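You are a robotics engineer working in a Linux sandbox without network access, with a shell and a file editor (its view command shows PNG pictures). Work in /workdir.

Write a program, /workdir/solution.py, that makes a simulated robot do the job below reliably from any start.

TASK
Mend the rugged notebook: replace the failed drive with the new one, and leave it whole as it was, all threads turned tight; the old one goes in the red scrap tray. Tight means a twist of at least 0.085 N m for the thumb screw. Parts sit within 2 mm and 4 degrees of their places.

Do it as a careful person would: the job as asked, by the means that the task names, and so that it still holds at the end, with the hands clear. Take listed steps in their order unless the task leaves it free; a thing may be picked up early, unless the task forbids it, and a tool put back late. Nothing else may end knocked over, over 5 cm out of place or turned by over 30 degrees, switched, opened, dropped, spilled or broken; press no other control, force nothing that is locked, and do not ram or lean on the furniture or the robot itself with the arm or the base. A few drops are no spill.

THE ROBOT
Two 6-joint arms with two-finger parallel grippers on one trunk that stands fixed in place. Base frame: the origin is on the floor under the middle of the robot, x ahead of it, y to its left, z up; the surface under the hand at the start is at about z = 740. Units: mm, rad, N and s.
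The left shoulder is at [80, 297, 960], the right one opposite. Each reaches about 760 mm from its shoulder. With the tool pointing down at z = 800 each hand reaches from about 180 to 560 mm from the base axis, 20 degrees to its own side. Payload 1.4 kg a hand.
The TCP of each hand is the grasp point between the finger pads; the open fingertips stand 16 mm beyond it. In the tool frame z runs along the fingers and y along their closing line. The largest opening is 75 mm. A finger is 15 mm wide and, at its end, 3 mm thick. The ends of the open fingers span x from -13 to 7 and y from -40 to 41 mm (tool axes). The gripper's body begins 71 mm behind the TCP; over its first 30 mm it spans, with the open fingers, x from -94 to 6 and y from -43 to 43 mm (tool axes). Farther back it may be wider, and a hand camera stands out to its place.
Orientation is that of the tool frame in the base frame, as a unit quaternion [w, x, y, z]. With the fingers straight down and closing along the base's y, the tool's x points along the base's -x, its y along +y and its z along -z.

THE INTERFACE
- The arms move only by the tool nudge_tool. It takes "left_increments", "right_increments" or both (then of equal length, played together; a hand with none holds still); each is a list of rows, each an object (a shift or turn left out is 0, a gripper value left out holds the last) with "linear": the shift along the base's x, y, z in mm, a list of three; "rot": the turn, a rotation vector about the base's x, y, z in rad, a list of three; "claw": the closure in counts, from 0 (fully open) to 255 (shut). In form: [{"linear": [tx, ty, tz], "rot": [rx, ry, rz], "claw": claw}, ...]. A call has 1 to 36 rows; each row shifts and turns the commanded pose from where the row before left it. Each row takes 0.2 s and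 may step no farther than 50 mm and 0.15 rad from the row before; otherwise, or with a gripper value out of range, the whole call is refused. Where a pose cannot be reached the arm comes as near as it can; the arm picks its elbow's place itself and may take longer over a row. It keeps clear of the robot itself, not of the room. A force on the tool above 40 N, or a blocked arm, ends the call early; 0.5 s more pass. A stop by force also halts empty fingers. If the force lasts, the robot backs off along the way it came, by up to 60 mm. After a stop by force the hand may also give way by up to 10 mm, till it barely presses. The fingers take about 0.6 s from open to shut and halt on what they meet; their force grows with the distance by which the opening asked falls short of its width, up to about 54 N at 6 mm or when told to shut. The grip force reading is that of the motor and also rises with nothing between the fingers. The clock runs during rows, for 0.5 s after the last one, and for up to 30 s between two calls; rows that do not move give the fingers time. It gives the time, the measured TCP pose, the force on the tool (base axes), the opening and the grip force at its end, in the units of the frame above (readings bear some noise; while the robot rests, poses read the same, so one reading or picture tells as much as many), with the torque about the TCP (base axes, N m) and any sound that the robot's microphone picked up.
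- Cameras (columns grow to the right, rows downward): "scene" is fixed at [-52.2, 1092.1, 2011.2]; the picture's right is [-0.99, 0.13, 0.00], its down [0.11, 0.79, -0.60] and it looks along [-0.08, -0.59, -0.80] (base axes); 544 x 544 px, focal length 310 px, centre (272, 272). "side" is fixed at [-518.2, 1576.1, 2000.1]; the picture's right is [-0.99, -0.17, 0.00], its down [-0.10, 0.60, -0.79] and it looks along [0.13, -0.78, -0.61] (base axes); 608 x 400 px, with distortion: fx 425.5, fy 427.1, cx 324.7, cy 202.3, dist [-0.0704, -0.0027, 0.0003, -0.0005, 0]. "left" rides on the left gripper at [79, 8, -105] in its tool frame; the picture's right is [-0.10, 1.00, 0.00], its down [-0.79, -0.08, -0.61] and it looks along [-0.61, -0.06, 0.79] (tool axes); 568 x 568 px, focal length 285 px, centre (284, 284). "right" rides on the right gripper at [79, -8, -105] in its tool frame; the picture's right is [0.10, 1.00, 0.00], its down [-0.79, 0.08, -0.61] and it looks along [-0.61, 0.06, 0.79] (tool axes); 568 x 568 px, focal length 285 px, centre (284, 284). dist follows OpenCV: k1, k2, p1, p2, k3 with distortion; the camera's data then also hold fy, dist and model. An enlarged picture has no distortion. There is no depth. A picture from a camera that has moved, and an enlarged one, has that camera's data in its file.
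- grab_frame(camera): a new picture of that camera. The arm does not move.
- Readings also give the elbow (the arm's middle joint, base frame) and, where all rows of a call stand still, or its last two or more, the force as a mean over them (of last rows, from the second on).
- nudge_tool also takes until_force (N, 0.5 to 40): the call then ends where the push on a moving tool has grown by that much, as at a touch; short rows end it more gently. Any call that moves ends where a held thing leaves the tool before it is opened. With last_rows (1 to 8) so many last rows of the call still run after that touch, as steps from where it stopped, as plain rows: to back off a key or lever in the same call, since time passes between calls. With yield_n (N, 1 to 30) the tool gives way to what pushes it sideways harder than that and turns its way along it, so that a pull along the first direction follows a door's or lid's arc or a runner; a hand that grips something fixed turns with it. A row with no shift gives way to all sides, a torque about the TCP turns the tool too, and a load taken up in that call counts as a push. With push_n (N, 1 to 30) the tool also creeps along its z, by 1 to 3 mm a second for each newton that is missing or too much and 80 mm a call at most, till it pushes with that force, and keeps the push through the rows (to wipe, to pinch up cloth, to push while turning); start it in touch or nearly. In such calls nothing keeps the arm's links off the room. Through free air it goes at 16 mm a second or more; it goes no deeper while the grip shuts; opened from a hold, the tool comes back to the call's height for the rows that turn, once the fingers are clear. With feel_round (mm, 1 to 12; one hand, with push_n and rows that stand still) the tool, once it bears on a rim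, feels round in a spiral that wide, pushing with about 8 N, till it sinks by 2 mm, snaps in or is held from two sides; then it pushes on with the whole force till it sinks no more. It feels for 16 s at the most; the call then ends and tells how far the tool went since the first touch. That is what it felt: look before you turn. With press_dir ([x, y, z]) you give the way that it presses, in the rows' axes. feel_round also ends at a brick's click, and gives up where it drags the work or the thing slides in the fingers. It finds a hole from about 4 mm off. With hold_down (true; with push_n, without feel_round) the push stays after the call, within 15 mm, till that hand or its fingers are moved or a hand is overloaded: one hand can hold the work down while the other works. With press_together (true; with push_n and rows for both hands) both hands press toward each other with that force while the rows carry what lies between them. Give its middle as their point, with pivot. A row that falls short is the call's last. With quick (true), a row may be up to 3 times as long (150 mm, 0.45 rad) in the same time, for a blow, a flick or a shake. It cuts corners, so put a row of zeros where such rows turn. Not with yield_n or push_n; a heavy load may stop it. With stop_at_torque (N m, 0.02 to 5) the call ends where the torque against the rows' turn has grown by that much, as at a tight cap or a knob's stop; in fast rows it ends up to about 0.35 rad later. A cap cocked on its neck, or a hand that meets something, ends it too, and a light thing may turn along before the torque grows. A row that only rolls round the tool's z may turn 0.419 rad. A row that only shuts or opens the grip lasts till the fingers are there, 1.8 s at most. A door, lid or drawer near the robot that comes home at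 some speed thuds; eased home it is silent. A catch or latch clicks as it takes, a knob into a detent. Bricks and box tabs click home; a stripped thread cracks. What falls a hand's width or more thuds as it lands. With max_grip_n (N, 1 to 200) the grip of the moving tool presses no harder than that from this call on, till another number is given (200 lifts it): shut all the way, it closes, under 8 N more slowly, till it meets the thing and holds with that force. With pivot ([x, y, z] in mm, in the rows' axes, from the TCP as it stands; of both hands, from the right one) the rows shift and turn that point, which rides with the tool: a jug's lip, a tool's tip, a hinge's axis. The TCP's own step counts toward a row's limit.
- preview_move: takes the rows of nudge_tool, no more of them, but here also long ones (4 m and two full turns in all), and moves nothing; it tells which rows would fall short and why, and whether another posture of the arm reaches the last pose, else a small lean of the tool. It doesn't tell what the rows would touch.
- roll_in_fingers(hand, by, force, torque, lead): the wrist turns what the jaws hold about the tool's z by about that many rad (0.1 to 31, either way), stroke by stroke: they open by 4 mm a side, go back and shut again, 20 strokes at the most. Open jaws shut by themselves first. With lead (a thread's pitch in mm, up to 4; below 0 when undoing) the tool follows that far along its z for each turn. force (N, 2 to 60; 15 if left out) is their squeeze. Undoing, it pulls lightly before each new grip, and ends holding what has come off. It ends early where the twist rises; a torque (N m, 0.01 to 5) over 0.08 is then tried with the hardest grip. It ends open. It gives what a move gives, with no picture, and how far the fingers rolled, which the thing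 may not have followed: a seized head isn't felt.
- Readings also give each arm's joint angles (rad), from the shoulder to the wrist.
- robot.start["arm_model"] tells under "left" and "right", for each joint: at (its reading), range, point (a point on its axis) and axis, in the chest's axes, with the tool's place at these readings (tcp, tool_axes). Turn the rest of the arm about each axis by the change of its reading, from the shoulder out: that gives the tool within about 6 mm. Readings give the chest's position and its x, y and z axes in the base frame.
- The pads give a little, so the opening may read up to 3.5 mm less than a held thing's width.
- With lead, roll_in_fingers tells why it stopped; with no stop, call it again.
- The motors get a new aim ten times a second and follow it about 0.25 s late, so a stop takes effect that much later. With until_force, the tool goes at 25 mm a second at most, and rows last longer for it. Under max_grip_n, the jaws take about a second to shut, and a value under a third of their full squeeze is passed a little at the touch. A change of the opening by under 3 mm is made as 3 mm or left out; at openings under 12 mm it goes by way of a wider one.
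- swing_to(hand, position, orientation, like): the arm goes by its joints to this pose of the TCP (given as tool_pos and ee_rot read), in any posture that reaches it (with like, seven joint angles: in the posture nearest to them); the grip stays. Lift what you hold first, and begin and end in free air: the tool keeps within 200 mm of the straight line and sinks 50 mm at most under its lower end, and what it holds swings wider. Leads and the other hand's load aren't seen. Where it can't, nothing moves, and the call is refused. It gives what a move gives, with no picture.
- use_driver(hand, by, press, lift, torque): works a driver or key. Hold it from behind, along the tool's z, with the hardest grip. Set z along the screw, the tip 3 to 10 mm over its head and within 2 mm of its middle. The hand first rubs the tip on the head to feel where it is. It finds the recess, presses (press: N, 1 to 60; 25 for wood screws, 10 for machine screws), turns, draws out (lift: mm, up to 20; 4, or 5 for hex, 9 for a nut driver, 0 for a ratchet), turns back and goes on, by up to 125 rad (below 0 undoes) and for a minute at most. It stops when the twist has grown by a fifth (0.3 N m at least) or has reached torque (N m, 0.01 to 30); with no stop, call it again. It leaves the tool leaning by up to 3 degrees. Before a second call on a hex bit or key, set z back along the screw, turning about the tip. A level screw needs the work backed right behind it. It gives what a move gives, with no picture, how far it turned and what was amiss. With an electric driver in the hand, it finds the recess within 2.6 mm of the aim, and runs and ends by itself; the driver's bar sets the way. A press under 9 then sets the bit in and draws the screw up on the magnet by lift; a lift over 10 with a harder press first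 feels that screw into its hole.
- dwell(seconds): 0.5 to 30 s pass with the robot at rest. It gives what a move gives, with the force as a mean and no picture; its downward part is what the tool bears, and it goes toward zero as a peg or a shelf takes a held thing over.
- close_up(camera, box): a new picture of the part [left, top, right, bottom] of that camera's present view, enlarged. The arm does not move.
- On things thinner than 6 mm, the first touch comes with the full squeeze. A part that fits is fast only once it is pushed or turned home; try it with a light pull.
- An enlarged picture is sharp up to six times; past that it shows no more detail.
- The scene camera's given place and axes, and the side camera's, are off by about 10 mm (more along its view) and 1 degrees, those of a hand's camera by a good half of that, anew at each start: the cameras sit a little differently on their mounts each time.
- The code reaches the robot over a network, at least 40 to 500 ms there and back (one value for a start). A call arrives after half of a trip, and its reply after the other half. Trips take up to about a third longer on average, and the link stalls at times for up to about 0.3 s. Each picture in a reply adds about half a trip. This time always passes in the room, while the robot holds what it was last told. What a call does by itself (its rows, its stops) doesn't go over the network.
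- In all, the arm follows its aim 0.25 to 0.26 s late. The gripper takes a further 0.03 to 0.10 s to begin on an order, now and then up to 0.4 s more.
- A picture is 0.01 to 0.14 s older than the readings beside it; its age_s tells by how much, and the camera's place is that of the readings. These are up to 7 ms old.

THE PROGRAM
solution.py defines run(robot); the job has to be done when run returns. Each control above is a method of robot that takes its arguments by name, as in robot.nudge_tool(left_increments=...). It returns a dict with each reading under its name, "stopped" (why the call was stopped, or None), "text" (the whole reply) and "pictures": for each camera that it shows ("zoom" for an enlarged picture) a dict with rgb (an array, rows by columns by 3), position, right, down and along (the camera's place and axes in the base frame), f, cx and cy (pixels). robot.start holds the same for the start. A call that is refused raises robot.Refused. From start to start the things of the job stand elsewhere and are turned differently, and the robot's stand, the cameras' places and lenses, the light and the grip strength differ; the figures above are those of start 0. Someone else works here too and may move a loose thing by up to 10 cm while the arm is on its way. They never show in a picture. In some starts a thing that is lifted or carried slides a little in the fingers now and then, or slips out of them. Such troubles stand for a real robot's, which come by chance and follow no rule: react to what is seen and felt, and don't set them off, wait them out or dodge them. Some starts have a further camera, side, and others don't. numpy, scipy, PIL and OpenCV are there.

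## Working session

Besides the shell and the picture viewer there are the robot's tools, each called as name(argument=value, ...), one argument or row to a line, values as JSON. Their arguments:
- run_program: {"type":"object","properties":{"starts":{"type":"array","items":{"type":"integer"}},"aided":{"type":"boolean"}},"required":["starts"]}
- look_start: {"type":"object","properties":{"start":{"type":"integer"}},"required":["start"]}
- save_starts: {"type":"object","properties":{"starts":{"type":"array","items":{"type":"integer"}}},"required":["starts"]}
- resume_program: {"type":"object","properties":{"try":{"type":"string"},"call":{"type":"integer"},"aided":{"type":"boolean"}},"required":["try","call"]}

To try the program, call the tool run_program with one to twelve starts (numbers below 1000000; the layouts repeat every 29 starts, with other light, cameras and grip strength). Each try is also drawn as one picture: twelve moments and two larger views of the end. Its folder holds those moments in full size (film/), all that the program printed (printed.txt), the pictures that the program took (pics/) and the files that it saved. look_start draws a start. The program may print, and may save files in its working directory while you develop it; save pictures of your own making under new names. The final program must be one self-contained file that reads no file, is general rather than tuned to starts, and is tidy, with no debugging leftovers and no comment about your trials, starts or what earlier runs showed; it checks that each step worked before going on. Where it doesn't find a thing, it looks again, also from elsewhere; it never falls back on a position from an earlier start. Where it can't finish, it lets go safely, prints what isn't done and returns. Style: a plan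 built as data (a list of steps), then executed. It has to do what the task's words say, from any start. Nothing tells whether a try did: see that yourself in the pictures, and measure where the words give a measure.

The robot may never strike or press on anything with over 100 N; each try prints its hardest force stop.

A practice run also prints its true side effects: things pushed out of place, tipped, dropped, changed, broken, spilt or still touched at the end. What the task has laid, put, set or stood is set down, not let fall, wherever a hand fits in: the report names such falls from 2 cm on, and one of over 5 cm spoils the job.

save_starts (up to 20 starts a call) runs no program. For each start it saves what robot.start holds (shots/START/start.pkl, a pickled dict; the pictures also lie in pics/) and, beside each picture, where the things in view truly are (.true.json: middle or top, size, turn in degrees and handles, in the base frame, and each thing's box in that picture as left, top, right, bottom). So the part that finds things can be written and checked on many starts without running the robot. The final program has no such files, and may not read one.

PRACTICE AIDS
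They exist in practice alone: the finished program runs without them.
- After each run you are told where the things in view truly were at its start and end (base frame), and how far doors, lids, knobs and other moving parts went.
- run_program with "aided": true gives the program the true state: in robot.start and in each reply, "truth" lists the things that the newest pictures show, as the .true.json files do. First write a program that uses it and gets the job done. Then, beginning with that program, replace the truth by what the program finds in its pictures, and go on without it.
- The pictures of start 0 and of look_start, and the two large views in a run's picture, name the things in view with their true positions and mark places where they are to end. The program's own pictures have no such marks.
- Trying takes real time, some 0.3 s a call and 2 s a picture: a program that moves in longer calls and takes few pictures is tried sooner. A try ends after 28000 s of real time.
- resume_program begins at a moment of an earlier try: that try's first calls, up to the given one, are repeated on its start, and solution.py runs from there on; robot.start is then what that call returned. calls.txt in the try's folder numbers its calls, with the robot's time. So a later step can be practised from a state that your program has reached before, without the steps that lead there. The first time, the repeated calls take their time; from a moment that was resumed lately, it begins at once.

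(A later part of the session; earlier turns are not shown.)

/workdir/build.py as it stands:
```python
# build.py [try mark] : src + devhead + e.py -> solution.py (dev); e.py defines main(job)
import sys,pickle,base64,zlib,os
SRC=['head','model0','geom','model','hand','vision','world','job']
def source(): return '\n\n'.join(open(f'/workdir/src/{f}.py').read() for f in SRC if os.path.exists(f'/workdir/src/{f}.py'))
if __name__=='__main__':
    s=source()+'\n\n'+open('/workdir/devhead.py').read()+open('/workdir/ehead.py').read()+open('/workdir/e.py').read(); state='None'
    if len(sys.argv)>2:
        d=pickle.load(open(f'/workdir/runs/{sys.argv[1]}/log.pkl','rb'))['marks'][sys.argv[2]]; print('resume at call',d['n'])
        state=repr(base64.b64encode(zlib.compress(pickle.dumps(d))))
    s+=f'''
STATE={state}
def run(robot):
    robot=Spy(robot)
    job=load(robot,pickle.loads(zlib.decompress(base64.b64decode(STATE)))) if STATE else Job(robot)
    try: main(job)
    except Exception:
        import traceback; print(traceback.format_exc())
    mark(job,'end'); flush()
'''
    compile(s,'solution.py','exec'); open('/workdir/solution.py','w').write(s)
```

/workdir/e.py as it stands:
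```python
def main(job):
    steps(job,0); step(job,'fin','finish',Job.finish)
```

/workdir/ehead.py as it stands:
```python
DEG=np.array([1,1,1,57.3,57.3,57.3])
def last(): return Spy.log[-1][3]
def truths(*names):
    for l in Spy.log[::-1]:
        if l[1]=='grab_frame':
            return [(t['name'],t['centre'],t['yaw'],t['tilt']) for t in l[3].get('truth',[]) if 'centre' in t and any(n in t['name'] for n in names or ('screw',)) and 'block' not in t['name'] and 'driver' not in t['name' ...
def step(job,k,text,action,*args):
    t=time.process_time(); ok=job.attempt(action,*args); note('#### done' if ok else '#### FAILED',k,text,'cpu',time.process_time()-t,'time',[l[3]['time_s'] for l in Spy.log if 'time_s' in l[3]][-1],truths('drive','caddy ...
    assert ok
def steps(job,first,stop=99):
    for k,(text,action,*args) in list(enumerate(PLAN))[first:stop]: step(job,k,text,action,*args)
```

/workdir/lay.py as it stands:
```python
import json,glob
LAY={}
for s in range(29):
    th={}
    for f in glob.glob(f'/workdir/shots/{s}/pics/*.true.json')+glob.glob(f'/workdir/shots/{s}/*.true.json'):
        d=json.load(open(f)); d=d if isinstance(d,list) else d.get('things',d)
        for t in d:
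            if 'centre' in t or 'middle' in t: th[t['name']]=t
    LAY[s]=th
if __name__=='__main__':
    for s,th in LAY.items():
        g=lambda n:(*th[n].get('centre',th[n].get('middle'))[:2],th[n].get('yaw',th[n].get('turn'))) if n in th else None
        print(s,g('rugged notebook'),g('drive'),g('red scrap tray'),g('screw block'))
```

```bash
cd /workdir && export OMP_NUM_THREADS=1; (W="bat cov cad old new" timeout 550 python plantest.py 0,1,2,3,4,5 13 > /tmp/p1.txt &  timeout 550 python plantest.py 1 11 12 24 25 26 27 28 > /tmp/p2.txt; wait); cat /tmp/p1.txt /tmp/p2.txt; python lay.py | head -40
```

```text
13 0 35s 3.0/0.25 bat:l52/.25(2.3,2.3)>be cov:l12/.25(1.9,2.0)>be cad:l5/.25(1.8,1.8)>co old:l5/.45(1.9,.9)>tr new:l5/.00(.9,1.9)>no cad:l5/.25(1.8,1.8)>no cov:l12/.25(2.0,1.9)>no bat:l52/.25(2.3,2.3)>no 
13 1 35s 3.0/0.25 bat:l52/.25(2.3,2.3)>be cov:l12/.25(1.9,2.0)>be cad:l5/.25(1.7,1.7)>co old:l5/.45(1.9,.7)>tr new:l5/.25(1.2,1.7)>no cad:l5/.25(1.7,1.7)>no cov:l12/.25(2.0,1.9)>no bat:l52/.25(2.3,2.3)>no 
13 2 57s 3.0/0.25 bat:l52/.25(2.3,2.3)>be cov:l12/.25(1.8,2.0)>be cad:l5/.25(1.7,1.7)>co old:l5/.45(1.9,.8)>tr new:r5/.00(2.5,1.8)>be[-116,-244] new:l5/.25(1.8,1.8)>no cad:l5/.25(1.7,1.7)>no cov:l12/.25(2.0,1.8)>no bat:l52/.25(2.3,2.3)>no 
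13 3 42s 3.0/0.25 bat:l52/.25(2.4,2.3)>be cov:l12/.25(1.9,2.0)>be cad:l5/.25(1.8,1.8)>co old:l5/.45(2.0,1.0)>tr new:l5/.00(1.0,1.9)>no cad:l5/.25(1.8,1.8)>no cov:l12/.25(2.0,1.9)>no bat:l52/.25(2.3,2.4)>no 
13 4 52s 3.0/0.25 bat:l52/.25(2.4,2.3)>be cov:l12/.25(1.9,2.0)>be cad:l5/.25(1.8,1.8)>co old:l5/.45(2.0,1.0)>tr new:r5/.20(2.6,2.0)>be[-112,-324] new:l5/.35(1.3,1.9)>no cad:l5/.25(1.8,1.8)>no cov:l12/.25(2.0,1.9)>no bat:l52/.25(2.3,2.4)>no 
13 5 34s 3.0/0.25 bat:l52/.25(2.3,2.3)>be cov:l12/.25(1.9,2.0)>be cad:l5/.25(1.7,1.7)>co old:l5/.45(1.9,.8)>tr new:l5/.00(.7,1.8)>no cad:l5/.25(1.7,1.7)>no cov:l12/.25(2.0,1.9)>no bat:l52/.25(2.3,2.3)>no 
11 1 34s 2.3/0.45 old:l5/.45(1.3,1.1)>tr new:l5/.25(1.1,1.2)>no 
12 1 53s 1.9/0.65 old:l5/.35(1.1,1.5)>be[-152,-220] old:r5/.25(2.0,.9)>tr new:l22/.45(.8,1.3)>no 
24 1 85s 1.9/0.72 old:l5/.45(1.1,1.9)>be[-176,-160] old:r5/.45(2.2,1.1)>tr new:r5/.25(2.1,2.0)>be[-136,-232] new:l5/.45(1.4,1.1)>no 
25 1 37s 1.9/0.65 old:l5/.45(1.0,1.8)>be[-176,-148] old:r5/.45(2.1,1.0)>tr new:l5/.45(.9,1.0)>no 
26 1 47s 3.0/0.25 old:l5/.25(1.4,2.2)>be[-176,-80] old:r5/.00(1.2,1.0)>tr new:l5/.25(1.2,1.4)>no 
27 1 31s 2.8/0.25 old:l5/.45(1.5,.8)>tr new:l5/.00(1.1,1.5)>no 
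28 1 57s 1.9/0.65 old:l5/.45(1.1,.8)>tr new:r5/.25(2.4,2.2)>be[-136,-224] new:l5/.45(1.5,1.1)>no 
0 (535.0, 215.0, -90.0) (396.0, -91.0, -44.0) (639.0, -67.0, -78.0) (510.0, -50.0, -90.0)
1 (435.0, 165.0, -90.0) (290.0, -130.0, -110.0) (548.0, -148.0, -107.0) (410.0, -100.0, -90.0)
2 (485.0, 115.0, -90.0) (334.0, -162.0, -56.0) (559.0, -190.0, -90.0) (460.0, -150.0, -90.0)
3 (485.0, 165.0, -90.0) (346.0, -85.0, -114.0) (561.0, -163.0, -86.0) (460.0, -100.0, -90.0)
4 (535.0, 215.0, -90.0) (376.0, -40.0, 77.0) None (510.0, -50.0, -90.0)
5 (435.0, 165.0, -90.0) (295.0, -132.0, 125.0) (585.0, -131.0, -91.0) (410.0, -100.0, -90.0)
6 (435.0, 165.0, -90.0) (299.0, -145.0, 43.0) (515.0, -141.0, -90.0) (410.0, -100.0, -90.0)
7 (435.0, 165.0, -90.0) (293.0, -140.0, -137.0) (523.0, -141.0, -91.0) (410.0, -100.0, -90.0)
8 (435.0, 165.0, -90.0) (288.0, -136.0, -50.0) (505.0, -156.0, -87.0) (410.0, -100.0, -90.0)
9 (485.0, 115.0, -90.0) (347.0, -133.0, -144.0) (563.0, -167.0, -93.0) (460.0, -150.0, -90.0)
10 (435.0, 165.0, -90.0) (294.0, -178.0, 24.0) (564.0, -108.0, -93.0) (410.0, -100.0, -90.0)
11 (485.0, 215.0, -90.0) (354.0, -87.0, 37.0) (578.0, -58.0, -100.0) (460.0, -50.0, -90.0)
12 None (347.0, -211.0, -155.0) (567.0, -201.0, -76.0) (460.0, -150.0, -90.0)
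13 (385.0, 215.0, -90.0) (237.0, -125.0, 110.0) (474.0, -65.0, -86.0) (360.0, -50.0, -90.0)
14 (435.0, 165.0, -90.0) (293.0, -130.0, 171.0) (568.0, -120.0, -101.0) (410.0, -100.0, -90.0)
15 (485.0, 215.0, -90.0) (348.0, -54.0, -130.0) (577.0, -106.0, -86.0) (460.0, -50.0, -90.0)
16 (485.0, 115.0, -90.0) (377.0, -146.0, -95.0) (599.0, -180.0, -88.0) (460.0, -150.0, -90.0)
17 (535.0, 215.0, -90.0) (395.0, -127.0, -45.0) None (510.0, -50.0, -90.0)
18 (435.0, 165.0, -90.0) (301.0, -136.0, 11.0) (516.0, -148.0, -93.0) (410.0, -100.0, -90.0)
19 (485.0, 115.0, -90.0) (329.0, -221.0, 6.0) (560.0, -173.0, -89.0) (460.0, -150.0, -90.0)
20 (485.0, 115.0, -90.0) (352.0, -198.0, 106.0) None (460.0, -150.0, -90.0)
21 (485.0, 115.0, -90.0) (326.0, -132.0, 58.0) None (460.0, -150.0, -90.0)
22 (435.0, 165.0, -90.0) (302.0, -78.0, -25.0) (560.0, -120.0, -93.0) (410.0, -100.0, -90.0)
23 (435.0, 165.0, -90.0) (306.0, -73.0, 133.0) (567.0, -141.0, -89.0) (410.0, -100.0, -90.0)
24 (485.0, 115.0, -90.0) (364.0, -168.0, 123.0) (565.0, -175.0, -96.0) (460.0, -150.0, -90.0)
25 (485.0, 115.0, -90.0) (360.0, -158.0, -99.0) (565.0, -200.0, -98.0) (460.0, -150.0, -90.0)
26 (435.0, 165.0, -90.0) (326.0, -104.0, -100.0) (546.0, -146.0, -84.0) (410.0, -100.0, -90.0)
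27 (435.0, 165.0, -90.0) (297.0, -69.0, 143.0) (509.0, -157.0, -84.0) (410.0, -100.0, -90.0)
28 None (352.0, -206.0, 27.0) (561.0, -150.0, -97.0) (460.0, -150.0, -90.0)
```

```bash
cd /workdir && python build.py
```

```text
(no output)
```

run_program(
  starts=[43,70,53,54,57,104,45,39,31,33,49,47],
  aided=true,
)

```text
start 43: the program ran to its end; ended at 2318 s after 844 calls; force stops 0; side effects: none; picture: runs/047_start43/film.png
truly, at the start (base frame, mm): service cover middle [461.0, 165.0, 789.0], turned -90.0 degrees; drive middle [293.0, -130.0, 750.0], turned 171.0 degrees; clip-in battery middle [373.0, 165.0, 782.0], turned -90.0 degrees; thumb screw middle [511.0, 253.0, 786.0], turned -90.0 degrees; thumb screw middle [511.0, 77.0, 786.0], turned -90.0 degrees; red scrap tray top [568.0, -120.0, 744.0], turned -101.0 degrees; screw block middle [410.0, -100.0, 748.0], turned -90.0 degrees; rugged notebook middle [435.0, 165.0, 771.0], turned -90.0 degrees; cooler clip middle [329.0, -365.0, 762.0], turned -90.0 degrees; steel thumb nut middle [281.0, -365.0, 757.0], turned 90.0 degrees; red scrap tray middle [568.0, -120.0, 752.0], turned -101.0 degrees; parts block middle [305.0, -435.0, 746.0], turned -90.0 degrees; mainboard middle [485.0, -445.0, 769.0], turned -90.0 degrees; notebook leaflet middle [683.0, 187.0, 873.0], turned -90.0 degrees
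truly, at the end (base frame, mm): service cover middle [461.0, 166.0, 789.0], turned -90.0 degrees; drive middle [461.0, 106.0, 771.0], turned -90.0 degrees; clip-in battery middle [372.0, 166.0, 782.0], turned -90.0 degrees; thumb screw middle [511.0, 78.0, 786.0], turned -124.0 degrees; failed drive middle [550.0, -131.0, 754.0], turned -101.0 degrees; red scrap tray top [568.0, -120.0, 744.0], turned -101.0 degrees; cooler clip middle [329.0, -410.0, 762.0], turned -90.0 degrees; beeper middle [329.0, -455.0, 754.0], turned -90.0 degrees; steel thumb nut middle [281.0, -411.0, 757.0], turned 90.0 degrees; cooler clip middle [329.0, -365.0, 762.0], turned -90.0 degrees; steel thumb nut middle [281.0, -457.0, 757.0], turned 90.0 degrees; steel thumb nut middle [281.0, -365.0, 757.0], turned 90.0 degrees; parts block middle [305.0, -435.0, 746.0], turned -90.0 degrees; steel thumb nut middle [281.0, -503.0, 757.0], turned 90.0 degrees; processor pad middle [300.0, -585.0, 746.0], turned -90.0 degrees; mainboard middle [485.0, -445.0, 769.0], turned -90.0 degrees
stopped in row 13 (left hand): the held thing left the tool; the commanded pose is now the measured one

start 70: the program ran to its end; ended at 2315 s after 889 calls; force stops 0; side effects: none; picture: runs/047_start70/film.png
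truly, at the start (base frame, mm): service cover middle [511.0, 115.0, 789.0], turned -90.0 degrees; drive middle [347.0, -211.0, 750.0], turned -155.0 degrees; clip-in battery middle [423.0, 115.0, 782.0], turned -90.0 degrees; thumb screw middle [561.0, 203.0, 786.0], turned -90.0 degrees; thumb screw middle [561.0, 27.0, 786.0], turned -90.0 degrees; red scrap tray top [567.0, -201.0, 744.0], turned -76.0 degrees; screw block middle [460.0, -150.0, 748.0], turned -90.0 degrees; white precision screwdriver middle [330.0, 645.0, 747.0], turned -178.0 degrees; blue precision screwdriver middle [372.0, 645.0, 747.0], turned 4.0 degrees; red precision screwdriver middle [422.0, 645.0, 747.0], turned 4.0 degrees; rugged notebook middle [485.0, 115.0, 771.0], turned -90.0 degrees; yellow precision screwdriver middle [471.0, 645.0, 747.0], turned 2.0 degrees; red scrap tray middle [567.0, -201.0, 752.0], turned -76.0 degrees; green precision screwdriver middle [319.0, 780.0, 747.0], turned -5.0 degrees; cooler clip middle [379.0, -415.0, 762.0], turned -90.0 degrees; orange precision screwdriver middle [378.0, 780.0, 747.0], turned 177.0 degrees
truly, at the end (base frame, mm): service cover middle [511.0, 116.0, 789.0], turned -90.0 degrees; drive middle [511.0, 55.0, 771.0], turned -90.0 degrees; clip-in battery middle [422.0, 115.0, 783.0], turned -90.0 degrees; thumb screw middle [561.0, 27.0, 786.0], turned 150.0 degrees; failed drive middle [563.0, -218.0, 754.0], turned -76.0 degrees; red scrap tray top [567.0, -201.0, 744.0], turned -76.0 degrees; steel thumb nut middle [331.0, -415.0, 757.0], turned 90.0 degrees; steel thumb nut middle [331.0, -461.0, 757.0], turned 90.0 degrees; cooler clip middle [379.0, -415.0, 762.0], turned -90.0 degrees; cooler clip middle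 [379.0, -460.0, 762.0], turned -90.0 degrees; steel thumb nut middle [331.0, -507.0, 757.0], turned 90.0 degrees; parts block middle [355.0, -485.0, 746.0], turned -90.0 degrees; beeper middle [379.0, -505.0, 754.0], turned -90.0 degrees; steel thumb nut middle [331.0, -553.0, 757.0], turned 90.0 degrees; white precision screwdriver middle [330.0, 645.0, 747.0], turned -178.0 degrees; blue precision screwdriver middle [372.0, 645.0, 747.0], turned 4.0 degrees
stopped in row 12 (left hand): the held thing left the tool; the commanded pose is now the measured one

start 53: the program ran to its end; ended at 2569 s after 992 calls; force stops 0; side effects: none; picture: runs/047_start53/film.png
truly, at the start (base frame, mm): service cover middle [511.0, 115.0, 789.0], turned -90.0 degrees; drive middle [364.0, -168.0, 750.0], turned 123.0 degrees; clip-in battery middle [423.0, 115.0, 782.0], turned -90.0 degrees; thumb screw middle [561.0, 203.0, 786.0], turned -90.0 degrees; thumb screw middle [561.0, 27.0, 786.0], turned -90.0 degrees; red scrap tray top [565.0, -175.0, 744.0], turned -96.0 degrees; screw block middle [460.0, -150.0, 748.0], turned -90.0 degrees; white precision screwdriver middle [330.0, 645.0, 747.0], turned -178.0 degrees; blue precision screwdriver middle [372.0, 645.0, 747.0], turned 4.0 degrees; red precision screwdriver middle [422.0, 645.0, 747.0], turned 4.0 degrees; steel thumb nut middle [331.0, -415.0, 757.0], turned 90.0 degrees; cooler clip middle [379.0, -415.0, 762.0], turned -90.0 degrees; yellow precision screwdriver middle [471.0, 645.0, 747.0], turned 2.0 degrees; red scrap tray middle [565.0, -175.0, 752.0], turned -96.0 degrees; steel thumb nut middle [331.0, -461.0, 757.0], turned 90.0 degrees; cooler clip middle [379.0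, -460.0, 762.0], turned -90.0 degrees
truly, at the end (base frame, mm): service cover middle [512.0, 114.0, 789.0], turned -90.0 degrees; drive middle [511.0, 54.0, 771.0], turned -90.0 degrees; clip-in battery middle [423.0, 114.0, 784.0], turned -90.0 degrees; thumb screw middle [561.0, 26.0, 786.0], turned 172.0 degrees; failed drive middle [553.0, -188.0, 754.0], turned -96.0 degrees; red scrap tray top [565.0, -175.0, 744.0], turned -96.0 degrees; steel thumb nut middle [331.0, -415.0, 757.0], turned 90.0 degrees; cooler clip middle [379.0, -415.0, 762.0], turned -90.0 degrees; steel thumb nut middle [331.0, -461.0, 757.0], turned 90.0 degrees; cooler clip middle [379.0, -460.0, 762.0], turned -90.0 degrees; steel thumb nut middle [331.0, -507.0, 757.0], turned 90.0 degrees; parts block middle [355.0, -485.0, 746.0], turned -90.0 degrees; beeper middle [379.0, -505.0, 754.0], turned -90.0 degrees; steel thumb nut middle [331.0, -553.0, 757.0], turned 90.0 degrees; white precision screwdriver middle [330.0, 645.0, 747.0], turned -178.0 degrees; blue precision screwdriver middle [372.0, 645.0, 747.0], turned 4.0 degrees
stopped in row 7 (left hand): the held thing left the tool; the commanded pose is now the measured one
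stopped in row 18 (left hand): the held thing left the tool; the commanded pose is now the measured one

start 54: the program ran to its end; ended at 998 s after 379 calls; force stops 0; side effects: wl caddy screw is still touched; picture: runs/047_start54/film.png
truly, at the start (base frame, mm): service cover middle [511.0, 115.0, 789.0], turned -90.0 degrees; drive middle [360.0, -158.0, 750.0], turned -99.0 degrees; clip-in battery middle [423.0, 115.0, 782.0], turned -90.0 degrees; thumb screw middle [561.0, 203.0, 786.0], turned -90.0 degrees; thumb screw middle [561.0, 27.0, 786.0], turned -90.0 degrees; red scrap tray top [565.0, -200.0, 744.0], turned -98.0 degrees; screw block middle [460.0, -150.0, 748.0], turned -90.0 degrees; white precision screwdriver middle [330.0, 645.0, 747.0], turned -178.0 degrees; blue precision screwdriver middle [372.0, 645.0, 747.0], turned 4.0 degrees; red precision screwdriver middle [422.0, 645.0, 747.0], turned 4.0 degrees; yellow precision screwdriver middle [471.0, 645.0, 747.0], turned 2.0 degrees; red scrap tray middle [565.0, -200.0, 752.0], turned -98.0 degrees; steel thumb nut middle [331.0, -415.0, 757.0], turned 90.0 degrees; cooler clip middle [379.0, -415.0, 762.0], turned -90.0 degrees; green precision screwdriver middle [319.0, 780.0, 747.0], turned -5.0 degrees; rugged notebook middle [485.0, 115.0, 771.0], turned -90.0 degrees
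truly, at the end (base frame, mm): steel caddy middle [510.0, 69.0, 771.0], turned -90.0 degrees; service cover middle [412.0, 458.0, 746.0], turned 0.0 degrees; drive middle [360.0, -158.0, 750.0], turned -99.0 degrees; clip-in battery middle [436.0, 344.0, 754.0], turned 0.0 degrees; thumb screw middle [377.0, -49.0, 961.0], turned -172.0 degrees; thumb screw middle [458.0, -189.0, 756.0], turned 136.0 degrees; thumb screw middle [460.0, -150.0, 756.0], turned 84.0 degrees; failed drive middle [510.0, 55.0, 771.0], turned -90.0 degrees; red scrap tray top [565.0, -200.0, 744.0], turned -98.0 degrees; steel thumb nut middle [331.0, -415.0, 757.0], turned 90.0 degrees; cooler clip middle [379.0, -415.0, 762.0], turned -90.0 degrees; steel thumb nut middle [331.0, -461.0, 757.0], turned 90.0 degrees; cooler clip middle [379.0, -460.0, 762.0], turned -90.0 degrees; steel thumb nut middle [331.0, -507.0, 757.0], turned 90.0 degrees; parts block middle [355.0, -485.0, 746.0], turned -90.0 degrees; beeper middle [379.0, -505.0, 754.0], turned -90.0 degrees
I don't see the block where it should be
the left hand doesn't reach that far
the left hand doesn't reach that far
the left hand doesn't reach that far
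the left hand doesn't reach that far
the left hand doesn't reach that far
the left hand doesn't reach that far
the left hand doesn't reach that far
      ~~~~^^^^^^^^^^^^^^^^^^^^^^^^^
  File "solution.py", line 1619, in step
    assert ok
           ^^
AssertionError

start 57: the program ran to its end; ended at 2151 s after 844 calls; force stops 0; side effects: none; picture: runs/047_start57/film.png
truly, at the start (base frame, mm): service cover middle [511.0, 115.0, 789.0], turned -90.0 degrees; drive middle [352.0, -206.0, 750.0], turned 27.0 degrees; clip-in battery middle [423.0, 115.0, 782.0], turned -90.0 degrees; thumb screw middle [561.0, 203.0, 786.0], turned -90.0 degrees; thumb screw middle [561.0, 27.0, 786.0], turned -90.0 degrees; red scrap tray top [561.0, -150.0, 744.0], turned -97.0 degrees; screw block middle [460.0, -150.0, 748.0], turned -90.0 degrees; rugged notebook middle [485.0, 115.0, 771.0], turned -90.0 degrees; red scrap tray middle [561.0, -150.0, 752.0], turned -97.0 degrees; steel thumb nut middle [331.0, -415.0, 757.0], turned 90.0 degrees; cooler clip middle [379.0, -415.0, 762.0], turned -90.0 degrees; parts block middle [355.0, -485.0, 746.0], turned -90.0 degrees
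truly, at the end (base frame, mm): service cover middle [512.0, 116.0, 789.0], turned -90.0 degrees; drive middle [511.0, 55.0, 771.0], turned -90.0 degrees; clip-in battery middle [423.0, 115.0, 783.0], turned -90.0 degrees; thumb screw middle [561.0, 27.0, 786.0], turned -172.0 degrees; failed drive middle [544.0, -165.0, 754.0], turned -97.0 degrees; red scrap tray top [561.0, -150.0, 744.0], turned -97.0 degrees; steel thumb nut middle [331.0, -415.0, 757.0], turned 90.0 degrees; cooler clip middle [379.0, -415.0, 762.0], turned -90.0 degrees; steel thumb nut middle [331.0, -461.0, 757.0], turned 90.0 degrees; cooler clip middle [379.0, -460.0, 762.0], turned -90.0 degrees; steel thumb nut middle [331.0, -507.0, 757.0], turned 90.0 degrees; parts block middle [355.0, -485.0, 746.0], turned -90.0 degrees; beeper middle [379.0, -505.0, 754.0], turned -90.0 degrees; steel thumb nut middle [331.0, -553.0, 757.0], turned 90.0 degrees; white precision screwdriver middle [330.0, 645.0, 747.0], turned -178.0 degrees; blue precision screwdriver middle [372.0, 645.0, 747.0], turned 4.0 degrees

start 104: the program ran to its end; ended at 2551 s after 1020 calls; force stops 0; side effects: none; picture: runs/047_start104/film.png
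truly, at the start (base frame, mm): service cover middle [561.0, 215.0, 789.0], turned -90.0 degrees; drive middle [395.0, -127.0, 750.0], turned -45.0 degrees; clip-in battery middle [473.0, 215.0, 782.0], turned -90.0 degrees; thumb screw middle [611.0, 303.0, 786.0], turned -90.0 degrees; thumb screw middle [611.0, 127.0, 786.0], turned -90.0 degrees; red scrap tray top [668.0, -93.0, 744.0], turned -88.0 degrees; rugged notebook middle [535.0, 215.0, 771.0], turned -90.0 degrees; screw block middle [510.0, -50.0, 748.0], turned -90.0 degrees; steel thumb nut middle [381.0, -315.0, 757.0], turned 90.0 degrees; cooler clip middle [429.0, -315.0, 762.0], turned -90.0 degrees; steel thumb nut middle [381.0, -361.0, 757.0], turned 90.0 degrees; cooler clip middle [429.0, -360.0, 762.0], turned -90.0 degrees; parts block middle [405.0, -385.0, 746.0], turned -90.0 degrees; steel thumb nut middle [381.0, -407.0, 757.0], turned 90.0 degrees; beeper middle [429.0, -405.0, 754.0], turned -90.0 degrees
truly, at the end (base frame, mm): service cover middle [562.0, 214.0, 789.0], turned -90.0 degrees; drive middle [562.0, 154.0, 771.0], turned -90.0 degrees; clip-in battery middle [474.0, 214.0, 782.0], turned -90.0 degrees; thumb screw middle [612.0, 126.0, 786.0], turned 152.0 degrees; failed drive middle [654.0, -109.0, 754.0], turned -87.0 degrees; red scrap tray top [668.0, -93.0, 744.0], turned -88.0 degrees; steel thumb nut middle [381.0, -407.0, 757.0], turned 90.0 degrees; steel thumb nut middle [381.0, -453.0, 757.0], turned 90.0 degrees; steel thumb nut middle [381.0, -361.0, 757.0], turned 90.0 degrees; beeper middle [429.0, -405.0, 754.0], turned -90.0 degrees; parts block middle [405.0, -385.0, 746.0], turned -90.0 degrees; cooler clip middle [429.0, -360.0, 762.0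], turned -90.0 degrees; steel thumb nut middle [381.0, -315.0, 757.0], turned 90.0 degrees; cooler clip middle [429.0, -315.0, 762.0], turned -90.0 degrees; processor pad middle [400.0, -535.0, 746.0], turned -90.0 degrees; finned cooler middle [390.0, -650.0, 758.0], turned -86.0 degrees
the fingers have missed the inner screw
the fingers have missed the left screw

start 45: the program ran to its end; ended at 2503 s after 904 calls; force stops 0; side effects: none; picture: runs/047_start45/film.png
truly, at the start (base frame, mm): service cover middle [511.0, 115.0, 789.0], turned -90.0 degrees; drive middle [377.0, -146.0, 750.0], turned -95.0 degrees; clip-in battery middle [423.0, 115.0, 782.0], turned -90.0 degrees; thumb screw middle [561.0, 203.0, 786.0], turned -90.0 degrees; thumb screw middle [561.0, 27.0, 786.0], turned -90.0 degrees; red scrap tray top [600.0, -180.0, 744.0], turned -88.0 degrees; rugged notebook middle [485.0, 115.0, 771.0], turned -90.0 degrees; screw block middle [460.0, -150.0, 748.0], turned -90.0 degrees; steel thumb nut middle [331.0, -415.0, 757.0], turned 90.0 degrees; cooler clip middle [379.0, -415.0, 762.0], turned -90.0 degrees; red scrap tray middle [600.0, -180.0, 752.0], turned -88.0 degrees
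truly, at the end (base frame, mm): service cover middle [511.0, 116.0, 789.0], turned -90.0 degrees; drive middle [511.0, 56.0, 771.0], turned -90.0 degrees; clip-in battery middle [423.0, 115.0, 783.0], turned -90.0 degrees; thumb screw middle [561.0, 28.0, 786.0], turned 165.0 degrees; failed drive middle [591.0, -196.0, 754.0], turned -89.0 degrees; red scrap tray top [600.0, -180.0, 744.0], turned -88.0 degrees; steel thumb nut middle [331.0, -415.0, 757.0], turned 90.0 degrees; cooler clip middle [379.0, -415.0, 762.0], turned -90.0 degrees; steel thumb nut middle [331.0, -461.0, 757.0], turned 90.0 degrees; cooler clip middle [379.0, -460.0, 762.0], turned -90.0 degrees; steel thumb nut middle [331.0, -507.0, 757.0], turned 90.0 degrees; parts block middle [355.0, -485.0, 746.0], turned -90.0 degrees; beeper middle [379.0, -505.0, 754.0], turned -90.0 degrees; steel thumb nut middle [331.0, -553.0, 757.0], turned 90.0 degrees; white precision screwdriver middle [330.0, 645.0, 747.0], turned -178.0 degrees; blue precision screwdriver middle [372.0, 645.0, 747.0], turned 4.0 degrees
I don't see the new drive where it should be

start 39: the program ran to its end; ended at 962 s after 373 calls; force stops 0; side effects: wl caddy screw is still touched; picture: runs/047_start39/film.png
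truly, at the start (base frame, mm): service cover middle [461.0, 165.0, 789.0], turned -90.0 degrees; drive middle [294.0, -178.0, 750.0], turned 24.0 degrees; clip-in battery middle [373.0, 165.0, 782.0], turned -90.0 degrees; thumb screw middle [511.0, 253.0, 786.0], turned -90.0 degrees; thumb screw middle [511.0, 77.0, 786.0], turned -90.0 degrees; red scrap tray top [564.0, -108.0, 744.0], turned -93.0 degrees; screw block middle [410.0, -100.0, 748.0], turned -90.0 degrees; rugged notebook middle [435.0, 165.0, 771.0], turned -90.0 degrees; cooler clip middle [329.0, -365.0, 762.0], turned -90.0 degrees; steel thumb nut middle [281.0, -365.0, 757.0], turned 90.0 degrees; red scrap tray middle [564.0, -108.0, 752.0], turned -93.0 degrees; cooler clip middle [329.0, -410.0, 762.0], turned -90.0 degrees; parts block middle [305.0, -435.0, 746.0], turned -90.0 degrees; mainboard middle [485.0, -445.0, 769.0], turned -90.0 degrees; notebook leaflet middle [688.0, 204.0, 873.0], turned -90.0 degrees
truly, at the end (base frame, mm): steel caddy middle [461.0, 119.0, 771.0], turned -90.0 degrees; service cover middle [404.0, 500.0, 746.0], turned 0.0 degrees; drive middle [294.0, -178.0, 750.0], turned 24.0 degrees; clip-in battery middle [376.0, 392.0, 754.0], turned -1.0 degrees; thumb screw middle [353.0, -33.0, 963.0], turned -153.0 degrees; thumb screw middle [410.0, -60.0, 756.0], turned -164.0 degrees; thumb screw middle [411.0, -101.0, 756.0], turned -153.0 degrees; failed drive middle [461.0, 105.0, 771.0], turned -90.0 degrees; red scrap tray top [564.0, -108.0, 744.0], turned -93.0 degrees; cooler clip middle [329.0, -410.0, 762.0], turned -90.0 degrees; cooler clip middle [329.0, -365.0, 762.0], turned -90.0 degrees; steel thumb nut middle [281.0, -411.0,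 757.0], turned 90.0 degrees; beeper middle [329.0, -455.0, 754.0], turned -90.0 degrees; steel thumb nut middle [281.0, -457.0, 757.0], turned 90.0 degrees; steel thumb nut middle [281.0, -365.0, 757.0], turned 90.0 degrees; parts block middle [305.0, -435.0, 746.0], turned -90.0 degrees
I don't see the block where it should be
the left hand doesn't reach that far
the left hand doesn't reach that far
the left hand doesn't reach that far
the left hand doesn't reach that far
the left hand doesn't reach that far
the left hand doesn't reach that far
the left hand doesn't reach that far
      ~~~~^^^^^^^^^^^^^^^^^^^^^^^^^
  File "solution.py", line 1619, in step
    assert ok
           ^^
AssertionError

start 31: the program ran to its end; ended at 2508 s after 856 calls; force stops 0; side effects: none; picture: runs/047_start31/film.png
truly, at the start (base frame, mm): service cover middle [511.0, 115.0, 789.0], turned -90.0 degrees; drive middle [334.0, -162.0, 750.0], turned -56.0 degrees; clip-in battery middle [423.0, 115.0, 782.0], turned -90.0 degrees; thumb screw middle [561.0, 203.0, 786.0], turned -90.0 degrees; thumb screw middle [561.0, 27.0, 786.0], turned -90.0 degrees; red scrap tray top [559.0, -190.0, 744.0], turned -90.0 degrees; screw block middle [460.0, -150.0, 748.0], turned -90.0 degrees; white precision screwdriver middle [330.0, 645.0, 747.0], turned -178.0 degrees; blue precision screwdriver middle [372.0, 645.0, 747.0], turned 4.0 degrees; red precision screwdriver middle [422.0, 645.0, 747.0], turned 4.0 degrees; steel thumb nut middle [331.0, -415.0, 757.0], turned 90.0 degrees; red scrap tray middle [559.0, -190.0, 752.0], turned -90.0 degrees; cooler clip middle [379.0, -415.0, 762.0], turned -90.0 degrees; yellow precision screwdriver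 middle [471.0, 645.0, 747.0], turned 2.0 degrees; green precision screwdriver middle [319.0, 780.0, 747.0], turned -5.0 degrees; rugged notebook middle [485.0, 115.0, 771.0], turned -90.0 degrees
truly, at the end (base frame, mm): service cover middle [511.0, 115.0, 789.0], turned -90.0 degrees; drive middle [511.0, 55.0, 771.0], turned -90.0 degrees; clip-in battery middle [423.0, 115.0, 782.0], turned -90.0 degrees; thumb screw middle [561.0, 27.0, 786.0], turned -176.0 degrees; failed drive middle [559.0, -192.0, 754.0], turned -90.0 degrees; red scrap tray top [559.0, -190.0, 744.0], turned -90.0 degrees; steel thumb nut middle [331.0, -415.0, 757.0], turned 90.0 degrees; cooler clip middle [379.0, -415.0, 762.0], turned -90.0 degrees; steel thumb nut middle [331.0, -461.0, 757.0], turned 90.0 degrees; cooler clip middle [379.0, -460.0, 762.0], turned -90.0 degrees; steel thumb nut middle [331.0, -507.0, 757.0], turned 90.0 degrees; parts block middle [355.0, -485.0, 746.0], turned -90.0 degrees; beeper middle [379.0, -505.0, 754.0], turned -90.0 degrees; steel thumb nut middle [331.0, -553.0, 757.0], turned 90.0 degrees; white precision screwdriver middle [330.0, 645.0, 747.0], turned -178.0 degrees; blue precision screwdriver middle [372.0, 645.0, 747.0], turned 4.0 degrees

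start 33: the program ran to its end; ended at 2608 s after 979 calls; force stops 0; side effects: none; picture: runs/047_start33/film.png
truly, at the start (base frame, mm): service cover middle [561.0, 215.0, 789.0], turned -90.0 degrees; drive middle [376.0, -40.0, 750.0], turned 77.0 degrees; clip-in battery middle [473.0, 215.0, 782.0], turned -90.0 degrees; thumb screw middle [611.0, 303.0, 786.0], turned -90.0 degrees; thumb screw middle [611.0, 127.0, 786.0], turned -90.0 degrees; red scrap tray top [732.0, -58.0, 744.0], turned -87.0 degrees; screw block middle [510.0, -50.0, 748.0], turned -90.0 degrees; steel thumb nut middle [381.0, -315.0, 757.0], turned 90.0 degrees; rugged notebook middle [535.0, 215.0, 771.0], turned -90.0 degrees; cooler clip middle [429.0, -315.0, 762.0], turned -90.0 degrees; steel thumb nut middle [381.0, -361.0, 757.0], turned 90.0 degrees; cooler clip middle [429.0, -360.0, 762.0], turned -90.0 degrees; parts block middle [405.0, -385.0, 746.0], turned -90.0 degrees; steel thumb nut middle [381.0, -407.0, 757.0], turned 90.0 degrees; beeper middle [429.0, -405.0, 754.0], turned -90.0 degrees
truly, at the end (base frame, mm): service cover middle [561.0, 216.0, 789.0], turned -90.0 degrees; drive middle [560.0, 155.0, 771.0], turned -90.0 degrees; clip-in battery middle [472.0, 215.0, 782.0], turned -90.0 degrees; thumb screw middle [610.0, 127.0, 786.0], turned 84.0 degrees; failed drive middle [716.0, -77.0, 754.0], turned -86.0 degrees; red scrap tray top [732.0, -58.0, 744.0], turned -87.0 degrees; steel thumb nut middle [381.0, -407.0, 757.0], turned 90.0 degrees; steel thumb nut middle [381.0, -453.0, 757.0], turned 90.0 degrees; steel thumb nut middle [381.0, -361.0, 757.0], turned 90.0 degrees; beeper middle [429.0, -405.0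, 754.0], turned -90.0 degrees; parts block middle [405.0, -385.0, 746.0], turned -90.0 degrees; cooler clip middle [429.0, -360.0, 762.0], turned -90.0 degrees; steel thumb nut middle [381.0, -315.0, 757.0], turned 90.0 degrees; cooler clip middle [429.0, -315.0, 762.0], turned -90.0 degrees; processor pad middle [400.0, -535.0, 746.0], turned -90.0 degrees; finned cooler middle [390.0, -650.0, 758.0], turned -86.0 degrees
I don't see the old drive where it should be

start 49: the program ran to its end; ended at 2485 s after 898 calls; force stops 1, the hardest at 40 N; side effects: none; picture: runs/047_start49/film.png
truly, at the start (base frame, mm): service cover middle [511.0, 115.0, 789.0], turned -90.0 degrees; drive middle [352.0, -198.0, 750.0], turned 106.0 degrees; clip-in battery middle [423.0, 115.0, 782.0], turned -90.0 degrees; thumb screw middle [561.0, 203.0, 786.0], turned -90.0 degrees; thumb screw middle [561.0, 27.0, 786.0], turned -90.0 degrees; red scrap tray top [624.0, -175.0, 744.0], turned -76.0 degrees; screw block middle [460.0, -150.0, 748.0], turned -90.0 degrees; white precision screwdriver middle [330.0, 645.0, 747.0], turned -178.0 degrees; blue precision screwdriver middle [372.0, 645.0, 747.0], turned 4.0 degrees; red precision screwdriver middle [422.0, 645.0, 747.0], turned 4.0 degrees; steel thumb nut middle [331.0, -415.0, 757.0], turned 90.0 degrees; yellow precision screwdriver middle [471.0, 645.0, 747.0], turned 2.0 degrees; cooler clip middle [379.0, -415.0, 762.0], turned -90.0 degrees; green precision screwdriver middle [319.0, 780.0, 747.0], turned -5.0 degrees; steel thumb nut middle [331.0, -461.0, 757.0], turned 90.0 degrees; cooler clip middle [379.0, -460.0, 762.0], turned -90.0 degrees
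truly, at the end (base frame, mm): service cover middle [511.0, 115.0, 789.0], turned -90.0 degrees; drive middle [511.0, 55.0, 771.0], turned -90.0 degrees; clip-in battery middle [423.0, 115.0, 782.0], turned -90.0 degrees; thumb screw middle [561.0, 27.0, 786.0], turned 98.0 degrees; failed drive middle [622.0, -175.0, 754.0], turned 105.0 degrees; red scrap tray top [624.0, -175.0, 744.0], turned -76.0 degrees; steel thumb nut middle [331.0, -415.0, 757.0], turned 90.0 degrees; cooler clip middle [379.0, -415.0, 762.0], turned -90.0 degrees; steel thumb nut middle [331.0, -461.0, 757.0], turned 90.0 degrees; cooler clip middle [379.0, -460.0, 762.0], turned -90.0 degrees; steel thumb nut middle [331.0, -507.0, 757.0], turned 90.0 degrees; parts block middle [355.0, -485.0, 746.0], turned -90.0 degrees; beeper middle [379.0, -505.0, 754.0], turned -90.0 degrees; steel thumb nut middle [331.0, -553.0, 757.0], turned 90.0 degrees; white precision screwdriver middle [330.0, 645.0, 747.0], turned -178.0 degrees; mainboard middle [535.0, -495.0, 769.0], turned -90.0 degrees
 on the tool passed its limit at 40 N (the readings are from after the stop); the commanded pose is now the measured one

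start 47: the program ran to its end; ended at 2138 s after 830 calls; force stops 1, the hardest at 40 N; side effects: none; picture: runs/047_start47/film.png
truly, at the start (base frame, mm): service cover middle [461.0, 165.0, 789.0], turned -90.0 degrees; drive middle [301.0, -136.0, 750.0], turned 11.0 degrees; clip-in battery middle [373.0, 165.0, 782.0], turned -90.0 degrees; thumb screw middle [511.0, 253.0, 786.0], turned -90.0 degrees; thumb screw middle [511.0, 77.0, 786.0], turned -90.0 degrees; red scrap tray top [516.0, -148.0, 744.0], turned -93.0 degrees; screw block middle [410.0, -100.0, 748.0], turned -90.0 degrees; red scrap tray middle [516.0, -148.0, 752.0], turned -93.0 degrees; white precision screwdriver middle [280.0, 695.0, 747.0], turned -178.0 degrees; blue precision screwdriver middle [322.0, 695.0, 747.0], turned 4.0 degrees; red precision screwdriver middle [372.0, 695.0, 747.0], turned 4.0 degrees; rugged notebook middle [435.0, 165.0, 771.0], turned -90.0 degrees; yellow precision screwdriver middle [421.0, 695.0, 747.0], turned 2.0 degrees; green precision screwdriver middle [269.0, 830.0, 747.0], turned -5.0 degrees; orange precision screwdriver middle [328.0, 830.0, 747.0], turned 177.0 degrees; black precision screwdriver middle [369.0, 830.0, 747.0], turned -5.0 degrees
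truly, at the end (base frame, mm): service cover middle [461.0, 166.0, 789.0], turned -90.0 degrees; drive middle [461.0, 105.0, 771.0], turned -90.0 degrees; clip-in battery middle [373.0, 165.0, 782.0], turned -90.0 degrees; thumb screw middle [511.0, 77.0, 786.0], turned 128.0 degrees; failed drive middle [499.0, -160.0, 754.0], turned -94.0 degrees; red scrap tray top [516.0, -148.0, 744.0], turned -93.0 degrees; cooler clip middle [329.0, -410.0, 762.0], turned -90.0 degrees; steel thumb nut middle [281.0, -411.0, 757.0], turned 90.0 degrees; steel thumb nut middle [281.0, -457.0, 757.0], turned 90.0 degrees; cooler clip middle [329.0, -365.0, 762.0], turned -90.0 degrees; beeper middle [329.0, -455.0, 754.0], turned -90.0 degrees; steel thumb nut middle [281.0, -365.0, 757.0], turned 90.0 degrees; parts block middle [305.0, -435.0, 746.0], turned -90.0 degrees; steel thumb nut middle [281.0, -503.0, 757.0], turned 90.0 degrees; processor pad middle [300.0, -585.0, 746.0], turned -90.0 degrees; mainboard middle [485.0, -445.0, 769.0], turned -90.0 degrees
stopped in row 8 (left hand): the held thing left the tool; the commanded pose is now the measured one
 on the tool passed its limit at 40 N (the readings are from after the stop); the commanded pose is now the measured one
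```

```bash
cd /workdir && cat rep.sh; for r in 047_start54 047_start39; do echo == $r; grep -n "" runs/$r/notes.txt | awk -F'[][]' '$2>=355' | cut -c1-230 | head -50; done
```

```text
#!/bin/bash
# rep.sh run [from-call] : compact log
awk -v n="${2:-0}" '{ if (match($0,/^\[[0-9]+\]/)) c=substr($0,2,RLENGTH-2)+0; if (c>=n) print }' /workdir/runs/$1/notes.txt | grep -v "^\[[0-9]*\]  *\(turn\|back\) \|== mark\|^ *[~^]*$\|t=time.process\|def main\|try: main" | sed "s/thumb screw/S/g; s/service cover/cover/; s/clip-in //; s/rugged //; s/\.0\b//g; s/'//g; s/notebook:/nb:/" | cut -c1-${3:-230}
== 047_start54
275:[356] look notebook:0.97 block:0.99 left screw:0.92 right screw:0.96
276:[358]   align 0.36 [ 0.27 -0.43  1.22  0.27 -0.24 -0.17]
277:[361] look notebook:0.99 block:0.96 left screw:1.00 right screw:1.00
278:[361]   offset [ 1.12 -0.36  0.31  0.11 -0.3  -0.06] 0.36
279:[363] look notebook:0.95 block:0.70 left screw:0.43 right screw:0.42
280:[363]   without notebook:0.95 block:0.18
282:[363] == mark trouble363
283:[367] guess block 0.61 [ 452.98 -160.35  740.  ] 0.00 notebook:0.90 caddy:0.91 old drive:0.93 block:0.93 left screw:1.00 right screw:1.00 [-0.21 -0.85  0.01 -0.   -0.01 -1.75]
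284:[367] guess block 0.57 [ 452.98 -160.35  740.  ] 3.04 notebook:0.90 caddy:0.91 old drive:0.93 block:0.96 left screw:0.27 right screw:0.82 [-0.02 -1.38  0.01 -0.01 -0.    3.86]
285:[367] guess block 0.55 [ 567.65 -157.69  740.  ] 1.36 notebook:0.89 caddy:0.91 old drive:0.93 block:0.48 left screw:0.10 right screw:0.00 [ 2.8  -7.53  0.02  0.    0.    1.34]
286:[367] guess block 0.54 [ 567.65 -157.69  740.  ] -1.78 notebook:0.89 caddy:0.91 old drive:0.93 block:0.51 left screw:0.02 right screw:0.00 [ 2.83 -7.54  0.02  0.   -0.    1.29]
288:[367] == mark trouble367
290:[369] == mark trouble369
292:[371] == mark trouble371
294:[373] == mark trouble373
296:[375] == mark trouble375
298:[377] == mark trouble377
300:[379] == mark trouble379
301:[379] #### FAILED 9 put it in the block cpu 12.13 time 998.20 [('steel caddy', [510.0, 69.0, 771.0], -90.0, 0), ('service cover', [412.0, 458.0, 746.0], 0.0, 0), ('drive', [360.0, -158.0, 750.0], -99.0, 0), ('clip-in battery',
302:[379] == mark 9
311:    for k,(text,action,*args) in list(enumerate(PLAN))[first:stop]: step(job,k,text,action,*args)
318:[379] == mark end
== 047_start39
262:[355] look block:0.66 left screw:0.71 right screw:0.65
263:[355]   offset [ 2.73  0.68  6.36  0.1  -0.28  0.28] 6.41
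264:[357] look block:0.50 left screw:0.33 right screw:0.34
265:[357]   loosened block:0.54 left screw:0.85 right screw:1.00
266:[357]   without block:0.39
268:[357] == mark trouble357
269:[361] guess block 0.76 [403.22 -92.76 740.  ] -3.14 notebook:0.77 caddy:0.86 old drive:1.00 block:0.99 left screw:1.00 right screw:1.00 [ 1.08 -2.87  0.01 -0.01 -0.    0.52]
270:[361] guess block 0.73 [403.22 -92.76 740.  ] 0.00 notebook:0.77 caddy:0.86 old drive:1.00 block:1.00 left screw:0.13 right screw:0.36 [ 1.24 -3.04  0.01 -0.   -0.    0.59]
271:[361] guess block 0.46 [ 552.56 -156.76  740.  ] -1.68 notebook:0.76 caddy:0.86 old drive:1.00 block:0.18 left screw:0.11 right screw:0.00 [ 7.12 -2.9   0.02 -0.    0.   -1.68]
272:[361] guess block 0.45 [ 552.56 -156.76  740.  ] 1.47 notebook:0.76 caddy:0.86 old drive:1.00 block:0.24 left screw:0.03 right screw:0.00 [ 4.41 -6.53  0.02  0.   -0.    2.05]
274:[361] == mark trouble361
276:[363] == mark trouble363
278:[365] == mark trouble365
280:[367] == mark trouble367
282:[369] == mark trouble369
284:[371] == mark trouble371
286:[373] == mark trouble373
287:[373] #### FAILED 9 put it in the block cpu 16.36 time 961.60 [('steel caddy', [461.0, 119.0, 771.0], -90.0, 0), ('service cover', [404.0, 500.0, 746.0], 0.0, 0), ('drive', [294.0, -178.0, 750.0], 24.0, 0), ('clip-in battery',
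288:[373] == mark 9
297:    for k,(text,action,*args) in list(enumerate(PLAN))[first:stop]: step(job,k,text,action,*args)
304:[373] == mark end
```

```bash
cd /workdir && cat sh2.py; cat dev.py; R=047 python sh2.py 2 2 54:361 54:363 39:355 39:357
```

```text
# sh2.py k cols start:n ... (run prefix in env R) : overlays after the fit
exec(open("/workdir/dev.py").read())
k=float(sys.argv[1]); cols=int(sys.argv[2]); ims=[]; Ls={}
for a in sys.argv[3:]:
    s,n=a.split(':'); run=os.environ.get('R','043')+'_start'+s; L=Ls[run]=Ls.get(run) or runlog(run)
    job,hand,v=getview(run,int(n),L); met=job.fit(hand,v) if not os.environ.get('NOFIT') else {}; print(a,_f(met))
    ims.append(cv2.resize(overlay(job,hand,v,2,[] if os.environ.get('RAW') else None),None,fx=k/2,fy=k/2,interpolation=cv2.INTER_AREA))
while len(ims)%cols: ims.append(0*ims[0])
save(np.vstack([np.hstack(ims[i:i+cols]) for i in range(0,len(ims),cols)]))
import glob,json,os,sys
from PIL import Image
import build
exec(build.source()); exec(open('/workdir/devhead.py').read()); print=builtins.print
def loadpic(fn):
    c=json.load(open(fn[:-4]+'.json')); c['rgb']=np.array(Image.open(fn).convert('RGB')); return c
def runlog(run): return pickle.load(open(f'/workdir/runs/{run}/log.pkl','rb'))
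def save(im,fn='/tmp/a.png'): Image.fromarray(np.ascontiguousarray(im)).save(fn)
def picfile(run,n,log):
    ns=[l[0] for l in log['log'] if l[1] in('grab_frame','close_up')]
    fs=[f for f in sorted(glob.glob(f'/workdir/runs/{run}/pics/*.png'),key=lambda f:int(os.path.basename(f).split('_')[0])) if not os.path.basename(f).startswith('000')]
    return fs[len(fs)-len(ns)+ns.index(n)]
def getview(run,n,log=None):
    log=log or runlog(run); h,d=log['views'][n]; job=load(None,d); hand=job.hands[h=='right']
    v=View(loadpic(picfile(run,n,log)))
    for piece in gripper(hand.opening): v.hide(apply(inv(hand.mount),piece),int(5*v.f/285))
    return job,hand,v
def bright(rgb): return np.clip(255*(np.clip(rgb,0,255)/255)**0.7,0,255).astype(np.uint8)
def overlay(job,hand,view,k=2,sets=None):
    im=cv2.resize(bright(view.rgb),None,fx=k,fy=k,interpolation=cv2.INTER_CUBIC)
    im[cv2.resize(view.hidden,None,fx=k,fy=k)>0,2]//=2
    sets=sets if sets is not None else [(e,inv(hand.mount)@job.relative(p,hand)[0]) for p,e in job.outline(hand,view).items()]
    for e,T in sets:
        for p,m in zip(e.project(T)[1],e.misses(T,2)[0]):
            col=(255,0,0) if not np.isfinite(m) else (0,255,0) if abs(m)<.6 else (255,200,0)
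            cv2.circle(im,tuple(np.round(((p+.5)*k-.5)*16).astype(int)),16,col,-1,cv2.LINE_AA,4)
    return im[::-1,::-1]
def ortho(view,T,z,x0,x1,y0,y1,k=4):
    X,Y=np.meshgrid(np.arange(x1,x0,-1/k),np.arange(y1,y0,-1/k),indexing='ij')
    P=apply(T,np.dstack([X,Y,np.full_like(X,z)])); px=view.pixels(P).astype(np.float32)
    return cv2.remap(bright(view.rgb),px[...,0],px[...,1],cv2.INTER_CUBIC)
def gridded(im,x0,x1,y0,y1,k,grid=10):
    im=im.copy()
    for x in range(int(np.ceil(x0/grid))*grid,x1,grid):
        r=int(round((x1-x)*k)); cv2.putText(im,str(x),(0,r+4),0,.35,(255,0,255))
        for y in range(int(np.ceil(y0/grid))*grid,y1,grid):
            c=int(round((y1-y)*k)); cv2.drawMarker(im,(c,r),(255,0,255),cv2.MARKER_CROSS,4,1)
    for y in range(int(np.ceil(y0/grid))*grid,y1,grid):
        if k*grid>=35 or y%(2*grid)==0: cv2.putText(im,str(y),(int((y1-y)*k)-10,10),0,.35,(255,0,255))
    return im
DEG=np.array([1,1,1,57.3,57.3,57.3])
54:361 notebook:0.99 block:0.96 left screw:1.00 right screw:1.00
54:363 notebook:0.95 block:0.73 left screw:0.46 right screw:0.47
39:355 block:0.66 left screw:0.71 right screw:0.65
39:357 block:0.55 left screw:0.41 right screw:0.34
```

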